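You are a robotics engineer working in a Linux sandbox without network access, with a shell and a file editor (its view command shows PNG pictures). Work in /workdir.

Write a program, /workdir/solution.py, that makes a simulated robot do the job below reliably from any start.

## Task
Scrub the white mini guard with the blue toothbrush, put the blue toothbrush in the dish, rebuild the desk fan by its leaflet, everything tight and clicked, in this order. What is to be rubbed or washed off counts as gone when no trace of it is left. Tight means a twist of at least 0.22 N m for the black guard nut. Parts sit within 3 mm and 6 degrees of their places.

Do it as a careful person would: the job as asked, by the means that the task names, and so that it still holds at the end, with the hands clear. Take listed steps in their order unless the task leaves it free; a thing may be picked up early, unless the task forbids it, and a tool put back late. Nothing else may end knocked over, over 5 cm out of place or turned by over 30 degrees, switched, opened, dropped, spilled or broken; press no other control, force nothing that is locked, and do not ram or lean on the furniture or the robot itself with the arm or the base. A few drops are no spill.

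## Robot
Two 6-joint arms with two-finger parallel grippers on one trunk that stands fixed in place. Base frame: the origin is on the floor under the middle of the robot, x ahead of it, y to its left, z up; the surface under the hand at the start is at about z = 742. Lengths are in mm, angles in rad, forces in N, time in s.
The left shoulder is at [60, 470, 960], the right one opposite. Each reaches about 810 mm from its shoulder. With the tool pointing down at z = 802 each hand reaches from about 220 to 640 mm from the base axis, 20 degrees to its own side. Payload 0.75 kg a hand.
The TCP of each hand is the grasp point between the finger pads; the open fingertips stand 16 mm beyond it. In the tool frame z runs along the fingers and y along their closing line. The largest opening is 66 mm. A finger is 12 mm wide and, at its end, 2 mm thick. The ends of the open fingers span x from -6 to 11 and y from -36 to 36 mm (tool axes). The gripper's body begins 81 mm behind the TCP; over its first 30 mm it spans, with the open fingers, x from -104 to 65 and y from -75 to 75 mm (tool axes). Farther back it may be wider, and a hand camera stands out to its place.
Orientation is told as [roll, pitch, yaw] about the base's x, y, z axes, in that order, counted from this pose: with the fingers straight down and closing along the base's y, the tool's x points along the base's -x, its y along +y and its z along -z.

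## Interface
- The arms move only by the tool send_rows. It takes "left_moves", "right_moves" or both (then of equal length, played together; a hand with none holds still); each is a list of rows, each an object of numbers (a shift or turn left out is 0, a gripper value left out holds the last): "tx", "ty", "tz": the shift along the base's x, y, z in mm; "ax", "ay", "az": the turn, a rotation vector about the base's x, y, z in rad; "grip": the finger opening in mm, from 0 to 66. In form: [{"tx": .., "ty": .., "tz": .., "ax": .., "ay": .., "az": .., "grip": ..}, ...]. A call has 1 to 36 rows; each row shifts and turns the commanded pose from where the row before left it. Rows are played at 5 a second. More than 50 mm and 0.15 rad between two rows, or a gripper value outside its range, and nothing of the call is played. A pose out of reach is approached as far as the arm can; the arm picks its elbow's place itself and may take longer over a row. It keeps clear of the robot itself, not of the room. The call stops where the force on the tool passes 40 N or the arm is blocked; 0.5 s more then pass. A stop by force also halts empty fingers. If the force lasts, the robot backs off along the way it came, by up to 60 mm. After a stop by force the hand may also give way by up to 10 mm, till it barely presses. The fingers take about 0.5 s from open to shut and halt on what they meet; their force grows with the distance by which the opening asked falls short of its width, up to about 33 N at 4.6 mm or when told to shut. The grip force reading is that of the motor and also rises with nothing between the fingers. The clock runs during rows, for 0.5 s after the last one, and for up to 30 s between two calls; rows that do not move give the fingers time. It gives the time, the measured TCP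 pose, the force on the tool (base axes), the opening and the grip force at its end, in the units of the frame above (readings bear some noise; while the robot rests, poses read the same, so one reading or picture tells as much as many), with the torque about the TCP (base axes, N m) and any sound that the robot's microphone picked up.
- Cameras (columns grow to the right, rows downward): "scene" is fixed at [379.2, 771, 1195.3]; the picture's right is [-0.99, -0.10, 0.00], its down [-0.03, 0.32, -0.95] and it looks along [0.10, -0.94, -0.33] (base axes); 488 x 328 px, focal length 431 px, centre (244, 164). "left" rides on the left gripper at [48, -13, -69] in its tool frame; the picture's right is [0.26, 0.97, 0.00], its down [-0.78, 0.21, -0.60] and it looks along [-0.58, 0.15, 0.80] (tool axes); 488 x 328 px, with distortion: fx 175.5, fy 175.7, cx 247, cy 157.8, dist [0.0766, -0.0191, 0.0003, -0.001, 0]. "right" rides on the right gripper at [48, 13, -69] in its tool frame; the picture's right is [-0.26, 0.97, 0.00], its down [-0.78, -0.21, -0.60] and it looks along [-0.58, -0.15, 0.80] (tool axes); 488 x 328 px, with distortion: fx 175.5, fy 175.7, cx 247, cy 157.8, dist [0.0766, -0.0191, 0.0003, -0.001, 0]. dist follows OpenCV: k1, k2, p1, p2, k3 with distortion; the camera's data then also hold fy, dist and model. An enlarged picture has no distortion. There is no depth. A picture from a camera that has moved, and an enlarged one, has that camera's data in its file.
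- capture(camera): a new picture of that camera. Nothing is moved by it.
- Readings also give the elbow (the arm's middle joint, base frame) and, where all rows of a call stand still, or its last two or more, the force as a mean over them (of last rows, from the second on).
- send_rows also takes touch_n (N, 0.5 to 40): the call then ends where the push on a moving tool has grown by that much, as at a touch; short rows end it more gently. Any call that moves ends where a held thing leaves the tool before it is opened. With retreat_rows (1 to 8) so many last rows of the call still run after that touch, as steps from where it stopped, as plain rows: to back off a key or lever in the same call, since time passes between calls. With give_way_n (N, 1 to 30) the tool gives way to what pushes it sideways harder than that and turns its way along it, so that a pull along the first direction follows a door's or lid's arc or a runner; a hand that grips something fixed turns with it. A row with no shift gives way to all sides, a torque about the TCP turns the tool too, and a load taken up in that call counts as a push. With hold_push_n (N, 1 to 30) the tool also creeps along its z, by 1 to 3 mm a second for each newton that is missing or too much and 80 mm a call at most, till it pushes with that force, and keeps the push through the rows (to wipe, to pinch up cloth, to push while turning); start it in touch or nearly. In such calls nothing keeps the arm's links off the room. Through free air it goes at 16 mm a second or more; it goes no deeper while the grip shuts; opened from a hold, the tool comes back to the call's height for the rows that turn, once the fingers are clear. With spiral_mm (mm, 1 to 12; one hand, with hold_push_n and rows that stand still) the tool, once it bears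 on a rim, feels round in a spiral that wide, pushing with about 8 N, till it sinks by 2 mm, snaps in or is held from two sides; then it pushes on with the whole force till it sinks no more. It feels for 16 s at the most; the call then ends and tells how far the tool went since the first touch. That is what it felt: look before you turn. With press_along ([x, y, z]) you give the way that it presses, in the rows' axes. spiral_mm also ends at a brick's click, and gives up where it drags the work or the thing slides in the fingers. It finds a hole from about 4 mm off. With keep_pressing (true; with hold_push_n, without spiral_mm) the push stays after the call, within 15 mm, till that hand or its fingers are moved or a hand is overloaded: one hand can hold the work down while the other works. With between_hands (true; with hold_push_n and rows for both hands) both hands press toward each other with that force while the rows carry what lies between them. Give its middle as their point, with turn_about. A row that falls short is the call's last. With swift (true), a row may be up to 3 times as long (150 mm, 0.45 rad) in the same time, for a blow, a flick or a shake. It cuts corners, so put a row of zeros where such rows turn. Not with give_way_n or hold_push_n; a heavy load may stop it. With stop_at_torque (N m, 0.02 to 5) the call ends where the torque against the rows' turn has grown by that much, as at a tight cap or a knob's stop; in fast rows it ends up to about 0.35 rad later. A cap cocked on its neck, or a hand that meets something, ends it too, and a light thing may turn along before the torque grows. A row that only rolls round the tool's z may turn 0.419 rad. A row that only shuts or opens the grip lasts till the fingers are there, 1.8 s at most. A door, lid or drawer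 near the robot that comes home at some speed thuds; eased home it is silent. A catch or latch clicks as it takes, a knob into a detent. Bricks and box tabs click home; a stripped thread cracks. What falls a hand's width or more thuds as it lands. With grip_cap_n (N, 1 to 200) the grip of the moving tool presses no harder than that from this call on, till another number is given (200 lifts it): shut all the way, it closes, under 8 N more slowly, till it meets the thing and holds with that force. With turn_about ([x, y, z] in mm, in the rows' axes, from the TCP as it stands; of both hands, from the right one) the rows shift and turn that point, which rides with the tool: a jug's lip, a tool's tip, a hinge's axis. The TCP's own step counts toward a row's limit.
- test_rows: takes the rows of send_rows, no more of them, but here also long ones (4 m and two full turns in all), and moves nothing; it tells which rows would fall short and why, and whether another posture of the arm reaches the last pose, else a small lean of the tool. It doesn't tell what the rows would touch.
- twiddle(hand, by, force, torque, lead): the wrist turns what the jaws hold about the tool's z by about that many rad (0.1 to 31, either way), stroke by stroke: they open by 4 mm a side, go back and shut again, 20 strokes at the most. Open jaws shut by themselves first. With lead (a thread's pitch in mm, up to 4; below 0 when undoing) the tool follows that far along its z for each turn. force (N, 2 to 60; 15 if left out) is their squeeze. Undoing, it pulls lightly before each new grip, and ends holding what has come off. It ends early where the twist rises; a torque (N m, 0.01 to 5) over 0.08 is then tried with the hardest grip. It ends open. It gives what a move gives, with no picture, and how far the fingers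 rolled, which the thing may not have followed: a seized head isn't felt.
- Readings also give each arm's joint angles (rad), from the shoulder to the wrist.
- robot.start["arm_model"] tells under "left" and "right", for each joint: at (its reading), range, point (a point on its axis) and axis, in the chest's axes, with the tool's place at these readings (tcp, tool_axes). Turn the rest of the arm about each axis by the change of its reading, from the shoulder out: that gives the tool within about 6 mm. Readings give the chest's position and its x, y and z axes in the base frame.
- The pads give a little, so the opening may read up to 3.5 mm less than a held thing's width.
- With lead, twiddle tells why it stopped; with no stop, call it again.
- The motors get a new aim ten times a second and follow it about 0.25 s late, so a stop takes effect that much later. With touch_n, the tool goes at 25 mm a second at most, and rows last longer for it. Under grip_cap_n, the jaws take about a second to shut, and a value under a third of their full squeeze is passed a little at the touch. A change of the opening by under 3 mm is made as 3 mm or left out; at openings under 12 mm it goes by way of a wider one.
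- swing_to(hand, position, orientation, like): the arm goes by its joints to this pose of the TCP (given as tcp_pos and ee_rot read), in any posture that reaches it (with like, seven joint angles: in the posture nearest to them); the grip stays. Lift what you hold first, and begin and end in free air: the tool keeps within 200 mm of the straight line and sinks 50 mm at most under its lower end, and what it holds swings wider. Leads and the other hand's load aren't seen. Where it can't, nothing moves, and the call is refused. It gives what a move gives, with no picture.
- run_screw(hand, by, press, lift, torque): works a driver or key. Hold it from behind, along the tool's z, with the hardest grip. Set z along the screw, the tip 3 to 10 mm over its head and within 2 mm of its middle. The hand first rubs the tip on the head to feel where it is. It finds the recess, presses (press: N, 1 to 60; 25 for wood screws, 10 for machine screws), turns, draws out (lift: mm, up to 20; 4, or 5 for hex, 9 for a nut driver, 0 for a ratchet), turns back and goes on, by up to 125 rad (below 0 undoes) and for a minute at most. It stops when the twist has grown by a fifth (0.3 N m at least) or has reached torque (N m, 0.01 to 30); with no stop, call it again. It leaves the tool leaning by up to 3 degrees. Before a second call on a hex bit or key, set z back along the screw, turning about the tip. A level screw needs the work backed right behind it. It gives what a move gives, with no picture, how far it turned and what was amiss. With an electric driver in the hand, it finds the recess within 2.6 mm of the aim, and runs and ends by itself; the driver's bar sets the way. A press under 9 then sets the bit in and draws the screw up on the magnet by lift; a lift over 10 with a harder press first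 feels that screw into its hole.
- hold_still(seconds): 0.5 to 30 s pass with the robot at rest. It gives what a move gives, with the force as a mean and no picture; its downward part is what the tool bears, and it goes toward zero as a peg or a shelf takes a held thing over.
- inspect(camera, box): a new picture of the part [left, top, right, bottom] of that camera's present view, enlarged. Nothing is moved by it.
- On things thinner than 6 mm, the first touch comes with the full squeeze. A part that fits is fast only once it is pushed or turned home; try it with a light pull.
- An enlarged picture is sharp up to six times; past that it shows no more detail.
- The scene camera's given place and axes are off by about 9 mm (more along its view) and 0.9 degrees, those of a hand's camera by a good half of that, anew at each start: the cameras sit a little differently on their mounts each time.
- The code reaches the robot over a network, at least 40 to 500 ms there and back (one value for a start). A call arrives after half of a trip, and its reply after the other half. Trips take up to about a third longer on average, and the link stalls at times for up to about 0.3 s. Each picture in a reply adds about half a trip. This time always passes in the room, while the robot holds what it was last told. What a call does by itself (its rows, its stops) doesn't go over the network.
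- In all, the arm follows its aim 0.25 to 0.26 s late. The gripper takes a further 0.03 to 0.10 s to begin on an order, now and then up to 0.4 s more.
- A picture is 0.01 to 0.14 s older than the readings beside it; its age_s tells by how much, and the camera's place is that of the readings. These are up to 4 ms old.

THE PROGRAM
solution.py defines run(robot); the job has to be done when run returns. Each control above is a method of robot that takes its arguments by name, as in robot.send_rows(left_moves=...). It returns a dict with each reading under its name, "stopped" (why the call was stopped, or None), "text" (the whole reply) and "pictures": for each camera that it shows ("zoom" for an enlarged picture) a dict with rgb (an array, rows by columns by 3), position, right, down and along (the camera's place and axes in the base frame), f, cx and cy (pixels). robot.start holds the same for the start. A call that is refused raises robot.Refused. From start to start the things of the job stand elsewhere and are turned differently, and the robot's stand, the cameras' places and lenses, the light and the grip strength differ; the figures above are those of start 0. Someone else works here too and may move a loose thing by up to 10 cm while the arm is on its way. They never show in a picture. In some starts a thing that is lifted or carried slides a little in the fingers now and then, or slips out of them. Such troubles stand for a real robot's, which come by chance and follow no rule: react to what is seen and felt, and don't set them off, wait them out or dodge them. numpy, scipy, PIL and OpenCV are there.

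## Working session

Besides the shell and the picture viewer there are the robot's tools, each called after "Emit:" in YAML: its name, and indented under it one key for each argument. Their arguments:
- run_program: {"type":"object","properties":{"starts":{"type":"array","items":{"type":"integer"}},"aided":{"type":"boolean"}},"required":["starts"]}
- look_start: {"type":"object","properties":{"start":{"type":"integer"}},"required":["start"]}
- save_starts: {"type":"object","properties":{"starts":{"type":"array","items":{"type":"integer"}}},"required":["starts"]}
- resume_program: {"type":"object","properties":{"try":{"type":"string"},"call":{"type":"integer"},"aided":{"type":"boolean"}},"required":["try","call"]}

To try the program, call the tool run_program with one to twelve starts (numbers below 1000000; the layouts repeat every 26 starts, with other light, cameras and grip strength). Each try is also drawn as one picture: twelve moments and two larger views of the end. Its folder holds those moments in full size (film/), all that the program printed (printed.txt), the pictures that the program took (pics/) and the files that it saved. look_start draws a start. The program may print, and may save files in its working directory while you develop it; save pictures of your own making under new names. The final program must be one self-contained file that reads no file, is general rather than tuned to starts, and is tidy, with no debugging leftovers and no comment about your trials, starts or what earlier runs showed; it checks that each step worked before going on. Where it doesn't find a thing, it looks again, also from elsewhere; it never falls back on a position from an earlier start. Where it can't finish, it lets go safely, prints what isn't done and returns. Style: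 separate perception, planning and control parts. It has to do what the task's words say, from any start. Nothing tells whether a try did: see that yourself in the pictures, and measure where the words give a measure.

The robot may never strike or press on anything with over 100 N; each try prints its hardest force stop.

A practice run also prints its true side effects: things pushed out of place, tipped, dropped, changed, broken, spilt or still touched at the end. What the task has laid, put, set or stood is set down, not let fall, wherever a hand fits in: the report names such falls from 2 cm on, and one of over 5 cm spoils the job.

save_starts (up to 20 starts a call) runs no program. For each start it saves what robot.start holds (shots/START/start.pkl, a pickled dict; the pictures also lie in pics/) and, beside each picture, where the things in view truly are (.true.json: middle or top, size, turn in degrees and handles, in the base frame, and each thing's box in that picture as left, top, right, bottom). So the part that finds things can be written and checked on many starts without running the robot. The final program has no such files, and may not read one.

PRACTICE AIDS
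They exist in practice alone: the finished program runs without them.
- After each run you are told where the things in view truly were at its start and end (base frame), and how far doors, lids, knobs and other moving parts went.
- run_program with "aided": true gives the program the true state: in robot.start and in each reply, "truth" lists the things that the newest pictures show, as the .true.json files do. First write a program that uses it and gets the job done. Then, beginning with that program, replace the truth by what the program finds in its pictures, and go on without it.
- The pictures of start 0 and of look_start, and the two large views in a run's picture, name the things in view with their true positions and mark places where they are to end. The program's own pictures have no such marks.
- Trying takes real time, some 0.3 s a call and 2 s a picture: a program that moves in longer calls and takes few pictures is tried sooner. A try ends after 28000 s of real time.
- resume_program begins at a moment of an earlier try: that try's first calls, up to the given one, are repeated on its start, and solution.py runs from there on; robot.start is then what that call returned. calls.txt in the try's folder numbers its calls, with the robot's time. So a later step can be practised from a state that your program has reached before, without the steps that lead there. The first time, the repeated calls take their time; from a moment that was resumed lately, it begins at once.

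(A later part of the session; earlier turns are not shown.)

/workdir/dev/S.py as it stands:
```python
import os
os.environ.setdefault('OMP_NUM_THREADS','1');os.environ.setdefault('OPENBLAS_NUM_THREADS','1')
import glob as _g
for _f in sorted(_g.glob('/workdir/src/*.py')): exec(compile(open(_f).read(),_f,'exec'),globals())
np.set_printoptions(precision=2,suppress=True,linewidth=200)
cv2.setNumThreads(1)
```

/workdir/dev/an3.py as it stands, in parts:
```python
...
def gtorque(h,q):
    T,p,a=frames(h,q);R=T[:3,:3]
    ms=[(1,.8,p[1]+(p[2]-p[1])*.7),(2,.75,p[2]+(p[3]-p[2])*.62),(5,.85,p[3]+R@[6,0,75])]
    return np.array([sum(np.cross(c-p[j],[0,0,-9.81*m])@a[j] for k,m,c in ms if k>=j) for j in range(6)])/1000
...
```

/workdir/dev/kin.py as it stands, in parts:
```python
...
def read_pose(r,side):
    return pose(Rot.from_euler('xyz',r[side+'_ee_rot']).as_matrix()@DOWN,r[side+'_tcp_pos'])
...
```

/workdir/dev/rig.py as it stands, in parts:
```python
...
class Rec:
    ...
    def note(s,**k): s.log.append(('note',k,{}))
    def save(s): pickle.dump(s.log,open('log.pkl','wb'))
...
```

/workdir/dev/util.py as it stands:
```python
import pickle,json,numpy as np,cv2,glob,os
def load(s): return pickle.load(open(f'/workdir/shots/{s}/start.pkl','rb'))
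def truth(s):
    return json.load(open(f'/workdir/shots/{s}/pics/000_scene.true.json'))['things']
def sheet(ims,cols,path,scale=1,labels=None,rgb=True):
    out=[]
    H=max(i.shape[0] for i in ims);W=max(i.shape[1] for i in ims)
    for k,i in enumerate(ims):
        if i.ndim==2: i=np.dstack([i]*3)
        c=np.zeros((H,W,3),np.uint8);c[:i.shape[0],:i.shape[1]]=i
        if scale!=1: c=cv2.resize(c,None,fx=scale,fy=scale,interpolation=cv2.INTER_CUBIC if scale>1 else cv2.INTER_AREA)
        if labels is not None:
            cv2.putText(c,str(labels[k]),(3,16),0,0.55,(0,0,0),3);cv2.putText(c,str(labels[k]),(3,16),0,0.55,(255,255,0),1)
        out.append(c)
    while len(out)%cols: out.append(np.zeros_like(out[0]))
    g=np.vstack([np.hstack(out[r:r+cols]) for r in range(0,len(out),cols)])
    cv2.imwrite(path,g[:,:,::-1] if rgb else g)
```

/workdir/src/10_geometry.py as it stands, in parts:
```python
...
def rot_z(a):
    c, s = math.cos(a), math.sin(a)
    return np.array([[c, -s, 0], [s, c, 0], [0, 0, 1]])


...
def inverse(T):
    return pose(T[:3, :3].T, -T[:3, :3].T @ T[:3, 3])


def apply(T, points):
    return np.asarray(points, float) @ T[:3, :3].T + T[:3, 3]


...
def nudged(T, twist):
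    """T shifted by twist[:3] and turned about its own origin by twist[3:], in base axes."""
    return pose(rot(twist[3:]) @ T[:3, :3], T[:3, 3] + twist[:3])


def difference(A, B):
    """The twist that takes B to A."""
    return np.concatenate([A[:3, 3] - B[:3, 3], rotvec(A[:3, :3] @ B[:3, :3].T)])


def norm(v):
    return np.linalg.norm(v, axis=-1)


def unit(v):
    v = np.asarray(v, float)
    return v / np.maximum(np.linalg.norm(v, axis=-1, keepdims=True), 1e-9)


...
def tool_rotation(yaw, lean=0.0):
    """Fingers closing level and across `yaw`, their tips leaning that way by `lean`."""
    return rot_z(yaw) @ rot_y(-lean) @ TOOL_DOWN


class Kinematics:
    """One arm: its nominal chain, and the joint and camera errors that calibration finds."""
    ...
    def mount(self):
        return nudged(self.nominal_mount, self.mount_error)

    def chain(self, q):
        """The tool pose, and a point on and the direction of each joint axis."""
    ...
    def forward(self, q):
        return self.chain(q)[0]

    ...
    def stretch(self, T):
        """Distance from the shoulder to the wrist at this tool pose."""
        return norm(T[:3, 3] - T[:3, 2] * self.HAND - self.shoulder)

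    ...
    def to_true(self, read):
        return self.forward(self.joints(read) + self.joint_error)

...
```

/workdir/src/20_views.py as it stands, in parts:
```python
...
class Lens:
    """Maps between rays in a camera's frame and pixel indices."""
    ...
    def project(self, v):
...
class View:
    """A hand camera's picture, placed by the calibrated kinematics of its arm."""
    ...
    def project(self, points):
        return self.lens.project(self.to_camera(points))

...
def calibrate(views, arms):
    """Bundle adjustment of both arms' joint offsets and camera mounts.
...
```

```bash
cd /workdir/dev; cat > an5.py <<'E'
from util import *;from kin import *
from an3 import gtorque
np.set_printoptions(precision=1,suppress=True,linewidth=200)
L=pickle.load(open(f'../runs/007_start0/log.pkl','rb'))
h='right'
for n,k,r in L[1:15]:
    if n=='capture': p=r['pictures']['right'];print('   ',p['position'],p['along']*1000,p['right']*1000)
    else: print(n,r['time'],r['right_tcp_pos'],r['right_ee_rot'],r['right_joint angles'],r['right_elbow'],r['left_tcp_pos'])
rows=[]
for i,(n,k,r) in enumerate(L):
    if n=='note':
        qc=ik(h,k['cmd'][h]);rr=L[i-1][2];qm=ik(h,read_pose(rr,h));rows.append((qc,qm,jac(h,qm).T@np.r_[np.array(rr[h+'_ft_force'])/1000,rr[h+'_moment']]))
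for qc,qm,t in rows[:38]: print('%3.0f'%((qc-rows[0][0])[0]*1000),(qc-qm)*1000,t*10)
for s in (0,3):
  L=pickle.load(open(f'../runs/007_start{s}/log.pkl','rb'))
  for h in SG:
    E=np.array([(ik(h,k['cmd'][h]),ik(h,read_pose(L[i-1][2],h))) for i,(n,k,r) in enumerate(L) if n=='note'][38:]).reshape(5,9,2,6)
    for e in E:
        d=(e[:,0]-e[:,1])*1000;a=d[4:6].mean(0);b=d[7:9].mean(0)
        print(s,h,'tau',gtorque(h,e[0,0])[1:5],'mid',(a+b)/2,'half',np.abs(a-b)/2)
E
python3 an5.py
```

```text
swing_to 1.1 [329.9, -219.2, 1010.6] [-0.019, 0.023, 0.002] [0.749, 0.061, 0.0, 1.662, 0.002, 1.449, 0.745] [117.0, -416.9, 1256.0] [338.1, 101.1, 1037.4]
swing_to 2.5 [329.6, -219.5, 1010.2] [-0.019, 0.023, 0.002] [0.747, 0.061, 0.0, 1.663, 0.002, 1.447, 0.745] [117.0, -416.9, 1256.0] [330.4, 218.8, 1010.8]
hold_still 3.5 [329.5, -219.6, 1010.2] [-0.019, 0.023, 0.002] [0.747, 0.059, 0.0, 1.665, 0.002, 1.447, 0.745] [117.0, -416.9, 1256.0] [330.1, 219.1, 1010.5]
    [ 283.5 -205.3 1080.3] [ 559.5 -167.7 -811.7] [253.3 967.1 -25.1]
hold_still 4.7 [329.5, -219.6, 1010.2] [-0.019, 0.023, 0.002] [0.747, 0.059, 0.0, 1.665, 0.002, 1.447, 0.745] [117.0, -416.9, 1256.0] [330.1, 219.2, 1010.5]
    [ 283.5 -205.3 1080.3] [ 559.7 -167.6 -811.6] [253.3 967.1 -25. ]
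hold_still 5.8 [329.4, -219.7, 1010.3] [-0.019, 0.021, 0.002] [0.747, 0.059, 0.0, 1.665, 0.002, 1.447, 0.745] [117.0, -418.1, 1255.9] [330.0, 219.3, 1010.5]
    [ 283.4 -205.4 1080.3] [ 559.8 -167.5 -811.6] [253.4 967.1 -24.8]
hold_still 7.0 [329.6, -219.7, 1010.4] [-0.019, 0.021, 0.002] [0.747, 0.059, 0.0, 1.665, 0.002, 1.447, 0.745] [115.8, -418.0, 1255.9] [329.9, 219.6, 1010.4]
    [ 283.3 -205.5 1080.4] [ 559.9 -167.4 -811.5] [253.4 967.1 -24.6]
hold_still 8.2 [329.5, -219.7, 1010.5] [-0.019, 0.021, 0.002] [0.747, 0.058, 0.0, 1.667, 0.002, 1.447, 0.745] [115.8, -418.0, 1255.9] [329.8, 219.6, 1010.4]
    [ 283.3 -205.5 1080.4] [ 560.1 -167.2 -811.4] [253.4 967.1 -24.4]
hold_still 9.3 [329.5, -219.8, 1010.5] [-0.019, 0.021, 0.002] [0.747, 0.058, 0.0, 1.667, 0.002, 1.445, 0.745] [115.8, -418.0, 1255.9] [329.8, 219.7, 1010.4]
    [ 283.2 -205.6 1080.4] [ 560.2 -167.1 -811.3] [253.4 967.1 -24.2]
  0 [  1.   -6.2 -11.2  -2.4  -6.3   1.3] [ 1.2  3.  10.7  0.7  6.7  0.2]
 -0 [  1.6  -5.7 -11.6  -4.1  -4.5   2.5] [ 1.1  3.5  9.2  0.1  5.4 -0.2]
 -3 [ -2.  -10.7  -5.3  -0.9  -7.   -3.5] [-1.5  4.4  5.6 -0.5  2.6 -0. ]
 -6 [ -1.5 -12.   -4.5  -3.9  -8.6  -3.1] [-0.  -0.8 -3.1  0.  -1.3 -0.1]
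 -9 [ -2.9 -15.1  -2.2  -1.3  -6.6  -5.9] [ 0.2  1.  -0.2  0.3 -0.4  0.2]
-12 [ -3.  -18.3   0.2  -0.6  -8.3  -7.4] [-1.4 -0.8 -6.8 -0.5 -3.8 -0.1]
-15 [ -0.4 -21.    3.8  -4.5 -12.   -4.4] [-1.4 -4.7 -9.  -0.2 -3.4  0.2]
-18 [ -3.8 -24.    1.    0.8  -5.   -2.4] [ 6.2  1.4 -9.6  2.7 -6.9  0.1]
-21 [ -1.2 -27.6   1.6  -2.9  -9.4   0.7] [  2.2  -3.3 -14.8   0.9  -8.    0. ]
-24 [ -2.9 -28.9   2.6   0.4 -10.3   0.6] [ -3.1  -1.  -10.4  -1.3  -6.   -0. ]
-21 [  0.4 -25.6  -0.5   3.6  -7.6   1.8] [-0.1  0.5 -7.   0.4 -5.   0.2]
-18 [  3.2 -22.8  -2.6  -2.2  -6.1   6.1] [ 0.7 -0.2 -6.  -0.4 -4.  -0.5]
-15 [  6.2 -19.   -6.4  -1.6  -2.2  11.9] [ 4.   1.8 -3.3  1.4 -2.9 -0. ]
-12 [  0.6 -16.2  -8.7   2.2   0.6  -3.2] [ 1.2  3.3 -2.   0.9 -2.8  0.2]
 -9 [  3.4 -12.9 -11.3   2.8  -1.6  -0.1] [ 1.8  5.7  9.9  0.7  3.7 -0. ]
 -6 [ -0.3  -9.5 -14.2   6.7   0.7  -3.2] [-0.   1.2  2.6  0.1  1.1  0.1]
 -3 [  2.4  -6.1 -14.1  -1.7   1.8   1.8] [-3.5  3.1  9.6 -1.4  4.8  0.3]
 -0 [  4.4  -3.5 -16.2   1.1   4.3   5.9] [-1.   3.   9.6 -0.1  4.7  0.1]
  3 [  3.   -2.6 -12.9  -0.3  -1.6   6.5] [-0.3 -3.1  5.3 -0.4  4.3 -0. ]
  6 [  3.3  -5.4 -11.5   1.1  -0.8   7.6] [ 2.9  3.2 12.3  0.8  6.8 -0.4]
  9 [  3.4  -5.7 -11.4   2.2  -1.8   0.6] [ 0.3  5.4 10.6  0.   5.3  0.1]
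 12 [  1.7  -3.9 -13.4   5.7   1.4  -0.3] [-0.3  2.2  7.6 -0.4  4.5 -0.1]
 15 [  4.   -5.8 -10.    2.8  -1.2   3.5] [ 2.7  0.1  7.1  0.4  4.1 -0.4]
 18 [  0.8  -2.3 -13.8   6.5   2.    0.9] [-0.2 -1.   6.1  0.4  4.   0.2]
 21 [  1.9  -5.2 -12.3   7.2  -0.3   3.3] [ 2.9  4.  10.3  1.1  4.5 -0. ]
 24 [  3.2  -6.7 -10.2  -1.9  -0.8   2.4] [ 2.4  4.4 10.5  1.   4.8  0.4]
 21 [ 0.5 -9.3 -7.6 -4.8 -3.   2.6] [0.6 3.2 4.6 0.5 1.4 0.5]
 18 [ -2.7 -11.7  -5.   -0.3  -3.1   1.4] [ 0.2 -3.5 -5.6 -0.1 -1.5 -0. ]
 15 [ -3.1 -14.4  -2.8  -2.6  -4.7  -3.4] [-4.1 -0.2 -0.3 -1.4  0.7  0.1]
 12 [ -4.5 -19.2   2.3   1.4  -8.1  -4.4] [ 8.4 -3.  -6.1  3.3 -2.3 -0.3]
  9 [ -1.3 -20.2   1.9  -2.   -7.4  -4.2] [ 0.2  4.  -1.   0.4 -2.3  0.3]
  6 [ -4.6 -24.    2.7  -0.3  -9.9   0.9] [-0.5  1.  -8.1 -0.  -5.5 -0.1]
  3 [ -0.1 -26.3  -1.3  -4.7  -2.9   5.7] [ 2.8  2.  -8.7  1.3 -6.4  0.1]
 -0 [ -2.  -28.2   1.2   1.   -6.    2.3] [ 0.9 -0.7 -8.8  0.4 -5.2 -0.1]
 -3 [ -2.3 -28.8   1.9  -2.1  -9.1   0.1] [ 2.5  0.6 -7.1  1.3 -4.3  0.1]
 -6 [ -2.1 -32.6   6.1  -5.9 -12.3   2.7] [ -2.4   3.1 -10.1  -0.9  -7.5   0.1]
 -9 [ -3.7 -29.6   1.1   1.8  -4.7  -1.6] [  2.5  -2.  -12.9   1.2  -7.2   0.3]
-12 [ -4.1 -31.4   4.2  -1.3  -8.9  -3.9] [-1.1  1.6 -6.3 -0.2 -5.1 -0. ]
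0 right tau [ 5.6  3.6  0.  -0. ] mid [ -1.3 -12.9  -9.9   0.8   1.8  -1.8] half [ 1.9 12.5  8.2  5.   4.9  0.9]
0 right tau [ 7.6  3.9 -0.1  0.1] mid [ -1.  -20.3  -4.5   4.7  -4.3  -1.7] half [ 1.  15.5  8.7  3.1  5.1  0.8]
0 right tau [ 7.6  3.9 -0.1  0.1] mid [ -1.7 -20.2  -5.6   1.3  -1.7  -3. ] half [ 0.4 13.4  6.8  3.2  3.2  0.8]
0 right tau [5.4 3.9 0.  0.2] mid [ -2.1 -16.7  -4.1   0.6  -3.5  -4.1] half [ 2.2 12.4  9.4  3.   6.8  2.1]
0 right tau [5.2 3.8 0.  0. ] mid [ -1.3 -16.2  -2.1  -1.4  -2.5  -2.5] half [ 2.  12.7  9.4  3.7  4.9  4.3]
0 left tau [5.8 3.8 0.1 0.1] mid [  1.9 -16.8  -7.5  -2.4   2.4   3.5] half [ 1.  13.4 10.7  4.8  5.2  0.2]
0 left tau [4.1 3.7 0.1 0.1] mid [ -0.1 -12.4  -9.5   1.8   3.1  -2.9] half [2.  7.9 6.9 3.3 0.8 1.4]
0 left tau [4.4 3.7 0.1 0. ] mid [ -0.5 -15.8  -7.1   1.9   3.4  -1.7] half [ 3.  10.3  9.2  1.8  5.   5.4]
0 left tau [ 6.2  3.9 -0.1  0.2] mid [  0.6 -19.6  -6.9   1.9   0.7   0. ] half [ 0.6 11.8  7.2  6.3  1.9  0.8]
0 left tau [9.  4.  0.1 0.1] mid [  1.4 -28.8   2.7  -1.6  -5.9   1.5] half [ 0.2 18.6 12.9  4.1  6.4  1.6]
3 right tau [ 5.6  3.6  0.  -0. ] mid [ 0.9 -9.3 -9.9  1.1 -2.3 -0.9] half [ 3.9 12.6  7.5  4.6  5.2  4.2]
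3 right tau [ 7.6  3.9 -0.1  0.1] mid [ -3.3 -19.8  -4.7   4.3  -5.4  -4.6] half [ 2.5 15.  10.1  3.8  5.9  2.5]
3 right tau [ 7.6  3.9 -0.1  0.1] mid [ -0.7 -20.2  -4.3   1.6  -2.7  -0.2] half [ 1.8 13.7  4.8  4.8  3.4  2.2]
3 right tau [5.4 3.9 0.  0.2] mid [ -0.8 -17.   -2.6   2.   -5.4  -1.1] half [ 3.7 10.5  4.9  3.7  2.4  4. ]
3 right tau [5.2 3.8 0.  0. ] mid [ -1.1 -17.8   1.2   0.6  -5.6  -3.9] half [ 1.9 10.2  6.4  3.8  3.6  2.1]
3 left tau [5.8 3.8 0.1 0.1] mid [  1.3 -17.3 -11.4   0.9   5.3   0.1] half [ 3.2 12.8  9.3  1.8  5.8  5. ]
3 left tau [4.1 3.7 0.1 0.1] mid [  2.6 -12.5  -6.9   1.1  -1.4  -0.4] half [5.7 9.9 8.1 2.2 5.6 4.3]
3 left tau [4.4 3.7 0.1 0. ] mid [  1.7 -14.2 -11.2   0.2   5.7   0.6] half [ 4.9 10.3  9.7  1.   5.6  5.6]
3 left tau [ 6.2  3.9 -0.1  0.2] mid [  2.3 -22.9  -5.1   1.6  -0.3   4.1] half [ 0.9 14.3 10.4  4.4  7.   0.6]
3 left tau [9.  4.  0.1 0.1] mid [ -0.8 -19.8  -8.7   1.7  -0.8  -1.8] half [ 1.1 15.7  9.8  3.9  5.7  2.8]
```

```bash
cd /workdir/dev; python3 -c "
from util import *
L=pickle.load(open(f'../runs/007_start3/log.pkl','rb'))
P=[r['pictures']['right']['rgb'] for n,k,r in L if n=='capture' and k['camera']=='right'][6:]
sheet([P[0],P[1],P[2]]+[load(s)['pictures']['scene']['rgb'] for s in (5,8,9,10,20,22)],3,'../v/a.png')
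for s in range(40):
  d=load(s); print(s,np.round(d['left_tcp_pos']),np.round(d['right_tcp_pos']),np.abs(d['left_ee_rot']+d['right_ee_rot']).max(),end=' | ' if s%2==0 else '\n')
"
```

```text
0 [ 338.  101. 1037.] [ 319. -150. 1055.] 0.014 | 1 [ 323.  143. 1062.] [ 275.  -87. 1068.] 0.014
2 [ 302.  184. 1126.] [ 344.  -80. 1017.] 0.014 | 3 [ 318.  272. 1131.] [ 351.  -32. 1016.] 0.014
4 [ 378.  293. 1040.] [ 344.  -77. 1018.] 0.012 | 5 [ 336.  106. 1018.] [ 347. -232. 1073.] 0.011
6 [ 340.  244. 1057.] [ 333. -116. 1018.] 0.011 | 7 [ 266.  111. 1092.] [ 366. -202. 1018.] 0.014
8 [ 372.  188. 1018.] [ 337. -106. 1018.] 0.012 | 9 [ 295.  195. 1137.] [ 280.  -72. 1070.] 0.016
10 [ 324.  139. 1018.] [ 318. -726. 1078.] 0.021 | 11 [ 370.  193. 1018.] [ 322. -143. 1018.] 0.012
12 [ 356.  217. 1062.] [ 333. -114. 1017.] 0.014 | 13 [ 367.  197. 1018.] [ 264. -117. 1081.] 0.014
14 [ 338.  101. 1017.] [ 366. -201. 1043.] 0.014 | 15 [ 266.  114. 1092.] [ 334. -110. 1018.] 0.014
16 [ 274.   90. 1053.] [ 374. -184. 1018.] 0.014 | 17 [ 340.  243. 1089.] [ 287.  -24. 1059.] 0.015
18 [ 330.  124. 1018.] [ 267. -110. 1084.] 0.014 | 19 [ 361.  210. 1041.] [ 280.  -68. 1074.] 0.014
20 [ 308.  174. 1085.] [ 276.  -82. 1074.] 0.012 | 21 [ 282.  215. 1131.] [ 339.  -96. 1017.] 0.012
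22 [ 278.   74. 1082.] [ 328. -130. 1018.] 0.014 | 23 [ 299.  744. 1063.] [ 349. -688. 1015.] 0.025
24 [ 341.  242. 1092.] [ 342.  -84. 1018.] 0.012 | 25 [ 305.  178. 1096.] [ 342.  -84. 1017.] 0.014
26 [ 340.  701. 1045.] [ 327. -132. 1018.] 0.021 | 27 [ 388.  261. 1019.] [ 330. -124. 1041.] 0.014
28 [ 343.  239. 1046.] [ 334. -112. 1018.] 0.012 | 29 [ 380.  282. 1091.] [ 286.  -40. 1064.] 0.016
30 [ 274.  224. 1149.] [ 281.  -64. 1084.] 0.012 | 31 [ 282.   59. 1076.] [ 309. -171. 1069.] 0.016
32 [ 298.  191. 1085.] [ 338. -100. 1046.] 0.012 | 33 [ 276.   86. 1056.] [ 318. -153. 1060.] 0.014
34 [ 321.  720. 1007.] [ 317. -156. 1066.] 0.022 | 35 [ 346.  234. 1080.] [ 273.  -92. 1055.] 0.016
36 [ 329.  127. 1017.] [ 365. -201. 1018.] 0.014 | 37 [ 334.  116. 1018.] [ 311. -168. 1088.] 0.014
38 [ 420.  256. 1018.] [ 285.  -45. 1056.] 0.015 | 39 [ 314.  730. 1073.] [ 340.  -94. 1042.] 0.021
```

View /workdir/v/a.png

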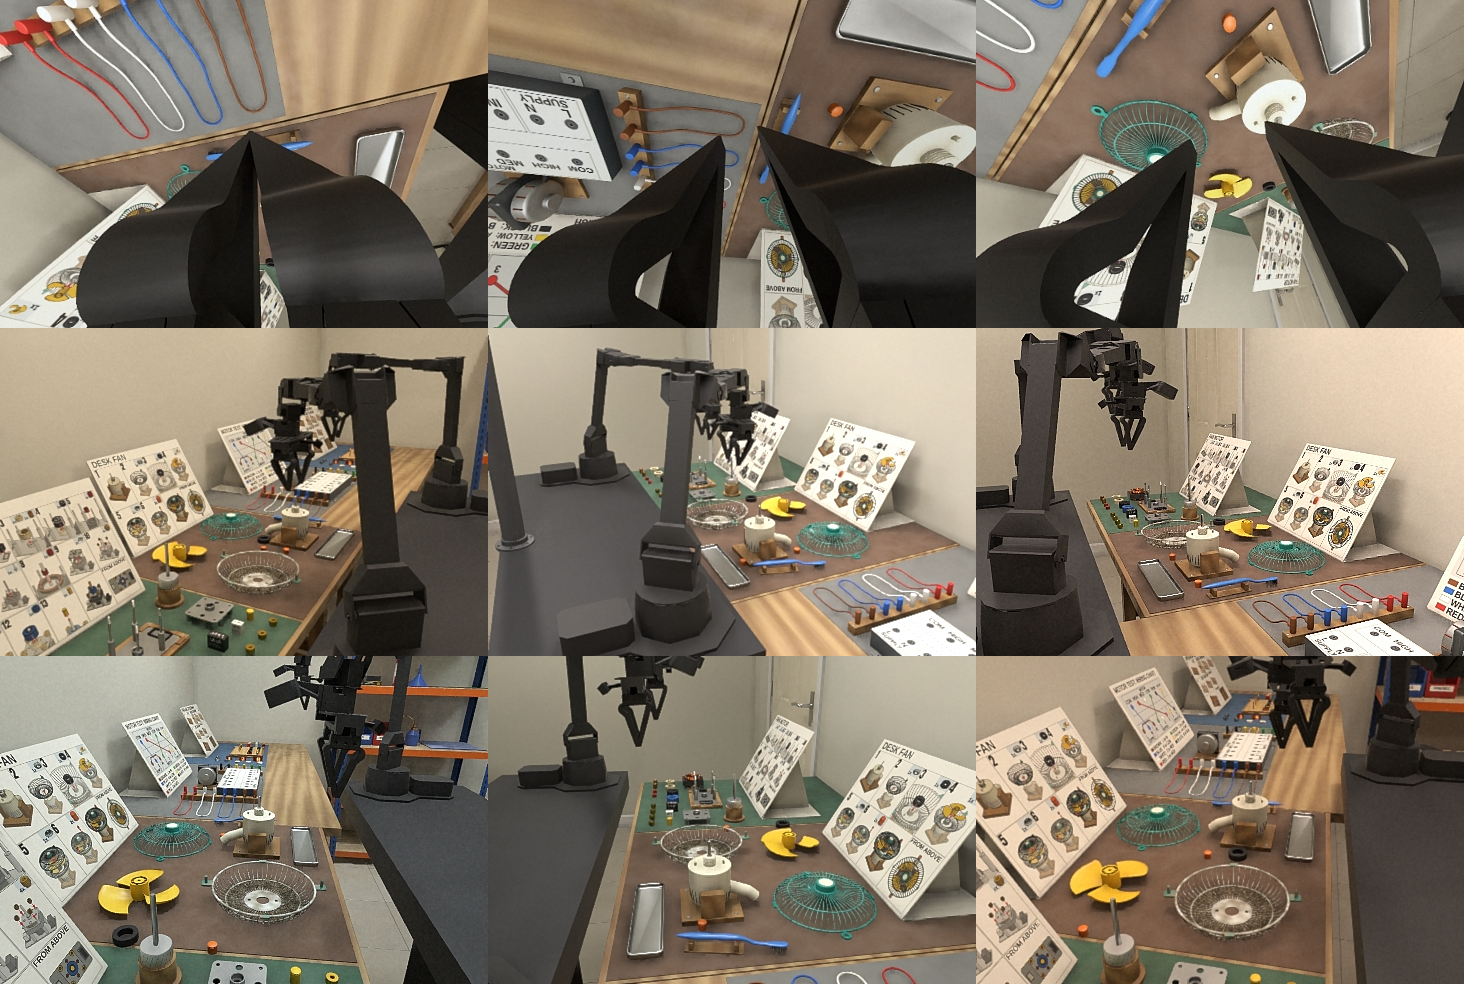

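View /workdir/runs/007_start0/film.png

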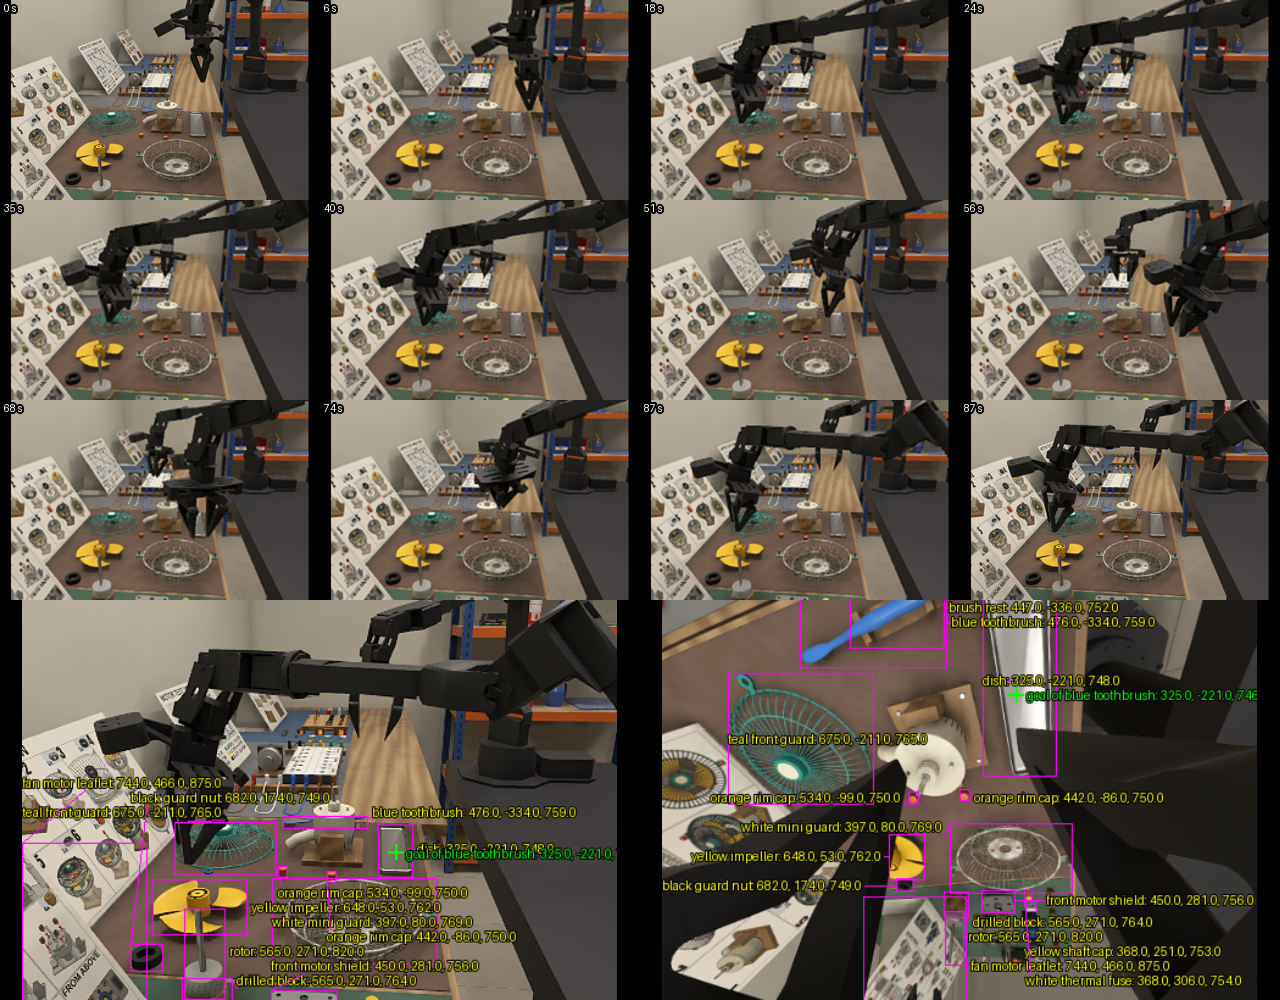

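```bash
cd /workdir
cat > src/60_arm.py <<'E'
# ======================================================================
# Control: the arms
# ======================================================================

class Trouble(Exception):
    """A step did not go as planned; it may be tried again."""


def between(A, B, step, turn_step):
    """Evenly spaced poses from just after A to B."""
    d = difference(B, A)
    n = max(1, math.ceil(norm(d[:3]) / step), math.ceil(norm(d[3:]) / turn_step))
    return [nudged(A, d * (i + 1) / n) for i in range(n)]


class Arm:
    """Moves one hand in true poses, making up for its joints' sag and friction."""

    MAX_ROWS = 36

    def __init__(self, link, side):
        self.link, self.side = link, side
        self.kin = Kinematics(side)
        self.command = None
        self.lead = np.zeros(6)
        self.trim = np.zeros(6)

    def reading(self, name):
        return self.link.readings[f"{self.side}_{name}"]

    @property
    def read_pose(self):
        return pose(Rotation.from_euler("xyz", self.reading("ee_rot")).as_matrix() @ TOOL_DOWN,
                    self.reading("tcp_pos"))

    @property
    def pose(self):
        return self.kin.to_true(self.read_pose)

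    @property
    def joints(self):
        return self.kin.joints(self.read_pose) + self.kin.joint_error

    @property
    def opening(self):
        return self.reading("gripper_width")

    def sag_and_band(self, q):
        """Middle and half width of the range by which a joint's aim leads it without moving it."""
        tool, points, axes = self.kin.chain(q)
        masses = (0.8 * (points[1] + 0.7 * (points[2] - points[1])) + 0.75 * (points[2] + 0.62 * (points[3] - points[2]))
                  + 0.85 * (points[3] + 75 * tool[:3, 2]) - 2.4 * points[1])
        load = np.cross(masses, -9.81 * UP) @ axes[1] / 1000
        return (np.array([0, -2.8 * load, -6, 0, 0, 0]) / 1000,
                np.array([2, 2 * load + 0.5, 8, 3, 4, 2]) / 1000)

    def anchor(self):
        """Gives the arm an aim that is known to the program, where it stands."""
        q = self.kin.joints(self.read_pose)
        aim = self.kin.forward(q + self.sag_and_band(q)[0])
        self.link.call("swing_to", hand=self.side, position=aim[:3, 3].tolist(),
                       orientation=Rotation.from_matrix(aim[:3, :3] @ TOOL_DOWN).as_euler("xyz").tolist())
        self.command = aim

    def aims(self, path):
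        """Commanded poses that make the hand follow these true poses."""
        out, before = [], self.joints
        for T in path:
            q = self.kin.joints(T)
            sag, band = self.sag_and_band(q)
            self.lead = np.clip(self.lead + (q - before) / 0.001, -1, 1)
            out.append(self.kin.forward(q - self.kin.joint_error + sag + 0.7 * band * self.lead + self.trim))
            before = q
        return out

    def rows(self, aims):
        out, before = [], self.command
        for aim in aims:
            for T in between(before, aim, 48.0, 0.145):
                out.append((T, dict(zip(("tx", "ty", "tz", "ax", "ay", "az"), difference(T, before).tolist()))))
                before = T
        return out


class Link:
    """The robot, and its newest readings."""

    def __init__(self, robot):
        self.robot = robot
        self.readings = dict(robot.start)

    def call(self, name, **arguments):
        reply = getattr(self.robot, name)(**arguments)
        if "left_tcp_pos" in reply:
            self.readings = reply
        return reply


E
cat > dev/x.py <<'E'
from S import *
import S,pickle,time
from rig import Rec
def clear(self):
    g=cv2.blur(self.rgb.max(2),(3,3))<75
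    n,lab=cv2.connectedComponents(cv2.morphologyEx(g.astype(np.uint8),cv2.MORPH_OPEN,np.ones((5,5))))
    m=np.isin(lab,[i for i in np.unique(lab[-40:]) if i])
    return cv2.dilate(m.astype(np.uint8),np.ones((9,9)))==0
if not hasattr(View,'clear_of_fingers'): View.clear_of_fingers=clear
def play(link,paths,grip=None,wait=0,**opt):
    R={a:a.rows(a.aims(p)) for a,p in paths.items()};n=max(map(len,R.values()))+wait
    for r in R.values():
        r+= [(r[-1][0],{})]*(n-len(r))
        if grip is not None: r[0][1]['grip']=grip
    for i in range(0,n,36):
        rep=link.call('send_rows',**{a.side+'_moves':[x[1] for x in r[i:i+36]] for a,r in R.items()},**opt)
        for a,r in R.items(): a.command=r[i:i+36][-1][0]
        if rep['stopped']: print('STOP',rep['stopped']);break
    return rep
def jpath(a,T,step=35):
    q0,q1=a.joints,a.kin.joints(T);d=difference(T,a.pose)
    n=int(max(norm(d[:3])/step,np.abs(q1-q0).max()/(step/330)))+2
    u=(np.arange(n)+1)/n;u=.5*u+.5*(3*u*u-2*u**3)
    return [a.kin.forward(q0+(q1-q0)*t) for t in u]
def look_pose(kin,eye,target,yaw,aim=0.3):
    R=rot_z(yaw)@TOOL_DOWN;d0=R@[-math.sin(aim),-.1*kin.sign,math.cos(aim)];d=unit(np.array(target,float)-eye)
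    ax=np.cross(unit(d0),d);R=rot(unit(ax)*math.atan2(norm(ax),unit(d0)@d))@R
    return pose(R,eye-R@kin.mount[:3,3])
def capture(link,a): return View(link.call('capture',camera=a.side)['pictures'][a.side],a.kin,a.opening)
def zoom(link,a,p,radius):
    C=a.pose@a.kin.mount;v=apply(inverse(C),p);L=Lens(link.robot.start['pictures'][a.side])
    u=unit(np.cross([0,1,0],v));w=unit(np.cross(v,u));px=L.project(v+radius*np.array([u,-u,w,-w]))
    box=np.clip([*px.min(0),*px.max(0)],0,[488,328,488,328]).round().astype(int).tolist()
    return View(link.call('inspect',camera=a.side,box=box)['pictures']['zoom'],a.kin,a.opening)
CAL=[(300,200,1090,430,0,-1.1),(450,330,1060,480,100,-.8),(240,300,1050,560,150,-.5),(330,230,1150,620,-40,-.2),(470,220,1080,620,200,0),(250,220,1040,400,-60,.2),
     (330,400,1080,500,80,.5),(260,330,1140,560,-20,.8),(500,330,1060,560,0,1.1),(380,260,1050,400,200,1.4),(300,420,1100,560,200,1.6),(520,300,1120,420,-20,1.9),(400,330,1060,330,40,2.3),(460,280,1100,520,120,2.7)]
def setup(robot):
    link=Link(Rec(robot));arms={h:Arm(link,h) for h in SIDES}
    for a in arms.values(): a.anchor()
    V=[]
    for x,y,z,tx,ty,yaw in CAL:
        play(link,{a:jpath(a,look_pose(a.kin,np.array([x,-y*a.kin.sign,z]),[tx,-ty*a.kin.sign,750],yaw*a.kin.sign)) for a in arms.values()},wait=2)
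        V+=[capture(link,a) for a in arms.values()]
    print('cal',calibrate(V,[a.kin for a in arms.values()]))
    link.robot.note(cal={h:(a.kin.joint_error,a.kin.mount_error) for h,a in arms.items()})
    for a in arms.values(): print(a.kin.joint_error*1000,a.kin.mount_error*[1,1,1,1e3,1e3,1e3])
    return link,arms,V
if __name__=='__main__':
    k=Kinematics('right')
    for x,y,z,tx,ty,yaw in CAL:
        T=look_pose(k,np.array([x,-y,z]),[tx,-ty,750],yaw);print(T[:3,3],k.joints(T),apply(T,[-150,0,-120]))
E
cd dev; python3 x.py; cd ..; cat > solution.py <<'E'
import sys;sys.path.insert(0,'/workdir/dev')
from x import *
def run(robot):
    link,arms,V=setup(robot);L,R=arms['left'],arms['right']
    tr={}
    for t in robot.start['truth']:
        if 'centre' in t: tr[t['name']]=np.array(t['centre'])
    home={a:pose(tool_rotation(0),[300,-380*a.kin.sign,1050]) for a in (L,R)}
    play(link,{a:jpath(a,T) for a,T in home.items()})
    # gripper shape
    for yaw in (0,math.pi/2):
        play(link,{R:jpath(R,pose(tool_rotation(yaw),[400,-250,1000])),L:jpath(L,look_pose(L.kin,np.array([400,250,1120]),[400,-250,1100],-math.pi/2))},wait=3)
        link.robot.note(name='gripper');zoom(link,L,[400,-250,1120],150)
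    play(link,{a:jpath(a,T) for a,T in home.items()})
    motor=tr['dish']+[125,10,105]
    def shots(a,name,p,rs,eyes):
        for dx,dy,z,yaw in eyes:
            T=look_pose(a.kin,np.array([p[0]+dx,p[1]+dy,z]),p,yaw)
            print(name,T[:3,3],a.kin.stretch(T))
            if a.kin.stretch(T)>598: continue
            play(link,{a:jpath(a,T)},wait=4)
            link.robot.note(name=name+'_full');capture(link,a)
            for off,r in rs:
                link.robot.note(name=name);zoom(link,a,p+off,r)
    O=np.zeros(3)
    shots(R,'motor',motor,[(O,55),([0,0,22],28)],[(0,-30,1020,1.57),(0,-170,960,1.57),(-130,-110,990,.7)])
    shots(R,'brush',tr['blue toothbrush'],[(O,100),([65,0,0],35)],[(0,-20,980,1.57),(0,-170,920,1.57)])
    shots(R,'dish',tr['dish'],[(O,120)],[(-20,-20,1030,0)])
    shots(R,'teal',tr['teal front guard'],[(O,120),([0,0,15],35),([0,-115,-20],25)],[(-120,-90,1010,.5),(-60,-230,950,1.2)])
    shots(R,'cap',tr['orange rim cap'],[(O,18)],[(-40,-40,1020,.8)])
    play(link,{R:jpath(R,home[R])})
    shots(L,'white',tr['white mini guard'],[(O,125),([0,0,-25],45),([0,104,10],22),([115,0,15],22)],[(0,40,1020,-1.57),(0,200,990,-1.57)])
    shots(L,'imp',tr['yellow impeller'],[(O,80),([0,0,10],30)],[(-90,80,1000,-.6),(-200,30,960,-.2)])
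    shots(L,'nut',tr['black guard nut'],[(O,28)],[(-130,-10,920,0),(-60,10,940,-.3)])
    link.robot.save()
E
```

```text
[ 335.36 -183.04 1015.04] [ 0.55 -0.2   2.19  0.94  0.69  0.89] [ 405.56 -361.7  1022.26]
[ 471.9  -299.18  984.32] [0.03 0.33 1.65 0.93 1.38 0.41] [ 594.73 -446.53  974.27]
[ 312.95 -289.69 1008.42] [ 0.44 -0.55  2.45  0.53  0.59  0.33] [ 390.73 -402.36 1143.17]
[ 393.42 -200.99 1102.11] [ 0.48 -0.12  1.72  0.52  1.04  0.28] [ 510.61 -280.44 1231.93]
[ 526.42 -220.19 1016.97] [0.46 0.49 1.02 0.08 1.45 0.4 ] [ 660.42 -230.52 1154.22]
[ 301.3  -168.53  996.69] [ 0.63 -0.16  2.13  0.77  0.81 -0.27] [ 430.08 -201.33 1135.4 ]
[ 378.48 -342.99 1040.56] [ 0.03 -0.15  1.94  0.66  1.32 -0.84] [ 482.89 -339.37 1201.77]
[ 314.66 -274.42 1107.14] [ 0.47 -0.44  1.95  0.34  1.15 -0.49] [ 363.63 -234.88 1288.63]
[ 523.61 -257.9  1022.58] [ 0.22  0.47  1.14  0.57  1.49 -1.06] [ 582.13 -201.78 1196.72]
[ 394.24 -220.74  976.43] [ 0.65  0.3   1.46 -0.02  1.5  -0.76] [ 427.38  -63.44 1081.6 ]
[ 344.44 -362.5  1056.7 ] [ 0.35 -0.51  2.15  0.03  0.99 -1.14] [ 295.92 -239.2  1195.78]
[ 501.62 -229.28 1077.37] [ 0.33  0.62  0.64  0.46  1.91 -1.48] [ 475.   -147.93 1249.34]
[ 375.96 -259.97 1019.09] [ 0.36 -0.01  1.79  0.46  1.29 -2.02] [ 289.07 -209.67 1182.86]
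[ 452.57 -231.03 1031.42] [ 0.57  0.08  1.63 -0.05  1.03 -1.98] [ 289.14 -167.83 1110.16]
```

Emit:
run_program:
  starts: [14]
  aided: true

```text
start 14: the program ran to its end; ended at 142 s after 106 calls; force stops 0; side effects: none; picture: runs/008_start14/film.png
truly, at the start (base frame, mm): blue toothbrush middle [474.0, -308.0, 759.0], turned -179.0 degrees; white mini guard middle [372.0, 59.0, 769.0], turned -15.0 degrees; dish top [325.0, -221.0, 746.0], turned -90.0 degrees; teal front guard middle [675.0, -211.0, 765.0], turned -180.0 degrees; black guard nut middle [643.0, 171.0, 749.0], turned -83.0 degrees; yellow impeller middle [624.0, 33.0, 762.0], turned 115.0 degrees; orange rim cap middle [529.0, -155.0, 750.0], turned 61.0 degrees; orange rim cap middle [405.0, -120.0, 750.0], turned -88.0 degrees; dish middle [325.0, -221.0, 748.0], turned -90.0 degrees; yellow shaft cap middle [368.0, 251.0, 753.0], turned 90.0 degrees; brass thumb nut middle [315.0, 250.0, 749.0], turned 90.0 degrees; brush rest middle [445.0, -308.0, 752.0], turned -89.0 degrees; white thermal fuse middle [368.0, 306.0, 754.0], turned -90.0 degrees; front motor shield middle [450.0, 281.0, 756.0], turned -90.0 degrees; brass thumb nut middle [315.0, 302.0, 749.0], turned 90.0 degrees; rotor middle [565.0, 271.0, 820.0], turned 90.0 degrees
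truly, at the end (base frame, mm): blue toothbrush middle [474.0, -308.0, 759.0], turned -179.0 degrees; white mini guard middle [372.0, 59.0, 769.0], turned -15.0 degrees; dish top [325.0, -221.0, 746.0], turned -90.0 degrees; teal front guard middle [675.0, -211.0, 765.0], turned -180.0 degrees; black guard nut middle [643.0, 171.0, 749.0], turned -83.0 degrees; yellow impeller middle [624.0, 33.0, 762.0], turned 115.0 degrees; orange rim cap middle [529.0, -155.0, 750.0], turned 61.0 degrees; orange rim cap middle [405.0, -120.0, 750.0], turned -88.0 degrees; rotor middle [565.0, 271.0, 820.0], turned 90.0 degrees; drilled block middle [565.0, 271.0, 764.0], turned 90.0 degrees; front motor shield middle [450.0, 281.0, 756.0], turned -90.0 degrees; yellow shaft cap middle [368.0, 251.0, 753.0], turned 90.0 degrees; white thermal fuse middle [368.0, 306.0, 754.0], turned -90.0 degrees; brass thumb nut middle [315.0, 250.0, 749.0], turned 90.0 degrees; brass thumb nut middle [315.0, 302.0, 749.0], turned 90.0 degrees; rear motor frame middle [490.0, 466.0, 796.0], turned -90.0 degrees
cal 0.39420637478199877
[-12.59  -6.56  -3.71  26.56  19.13  35.49] [-1.87  2.54  2.19 -3.01  0.68 -0.88]
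[ -2.06  -5.03  -3.52  17.15 -12.59  40.22] [-1.35  1.71  0.46 -1.15  4.44  0.46]
motor [ 456.65 -203.18  945.58] 539.7929393250437
motor [ 455.61 -300.39  938.01] 434.27275022033524
motor [ 382.91 -275.36  958.82] 318.41327805047115
brush [ 480.76 -296.86  902.56] 508.72433098679943
brush [ 479.87 -403.28  882.66] 448.89047736976215
dish [ 334.7  -241.91  951.71] 417.68442081243563
teal [ 609.78 -271.56  953.93] 575.3361100790537
teal [ 642.44 -367.98  919.54] 588.6796012955444
cap [ 397.74 -136.11  946.73] 527.7858389883277
white [374.63  62.96 947.06] 578.7191039609708
white [373.92 188.94 948.6 ] 421.58972663563213
imp [579.4   79.42 941.37] 642.174373766743
imp [495.79  52.98 922.96] 538.0962548087688
nut [579.18 166.42 872.91] 548.4045547679963
nut [628.93 172.65 873.31] 648.8834852515444
```

```bash
cd /workdir/dev; cat > logs.py <<'E'
from S import *
from util import *
def views(run):
    L=pickle.load(open(glob.glob(f'/workdir/runs/{run}*/log.pkl')[0],'rb'));K={h:Kinematics(h) for h in SIDES};out=[];name='cal'
    for n,k,r in L:
        if n=='note' and 'cal' in k:
            for h,(a,b) in k['cal'].items(): K[h].joint_error,K[h].mount_error=a,b
    last=None;call=-1
    for n,k,r in L:
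        call+=n!='note'
        if 'left_tcp_pos' in r: last=r
        if n=='note' and 'name' in k: name=k['name']
        if n in('capture','inspect') and k['camera']!='scene':
            v=View(list(r['pictures'].values())[0],K[k['camera']],last[k['camera']+'_gripper_width']);v.name=name;v.truth=r.get('truth');v.call=call;v.side=k['camera'];out.append(v)
    return out,K,L
E
python3 -c "
from logs import *
V,K,L=views('008')
V=[(i,v) for i,v in enumerate(V) if v.name!='cal' and 'full' not in v.name]
print(len(V))
sheet([v.rgb for i,v in V[:16]],4,'../v/a.png',labels=[i for i,v in V[:16]])
sheet([v.rgb for i,v in V[16:]],4,'../v/b.png',labels=[i for i,v in V[16:]])
"
```

```text
31
```

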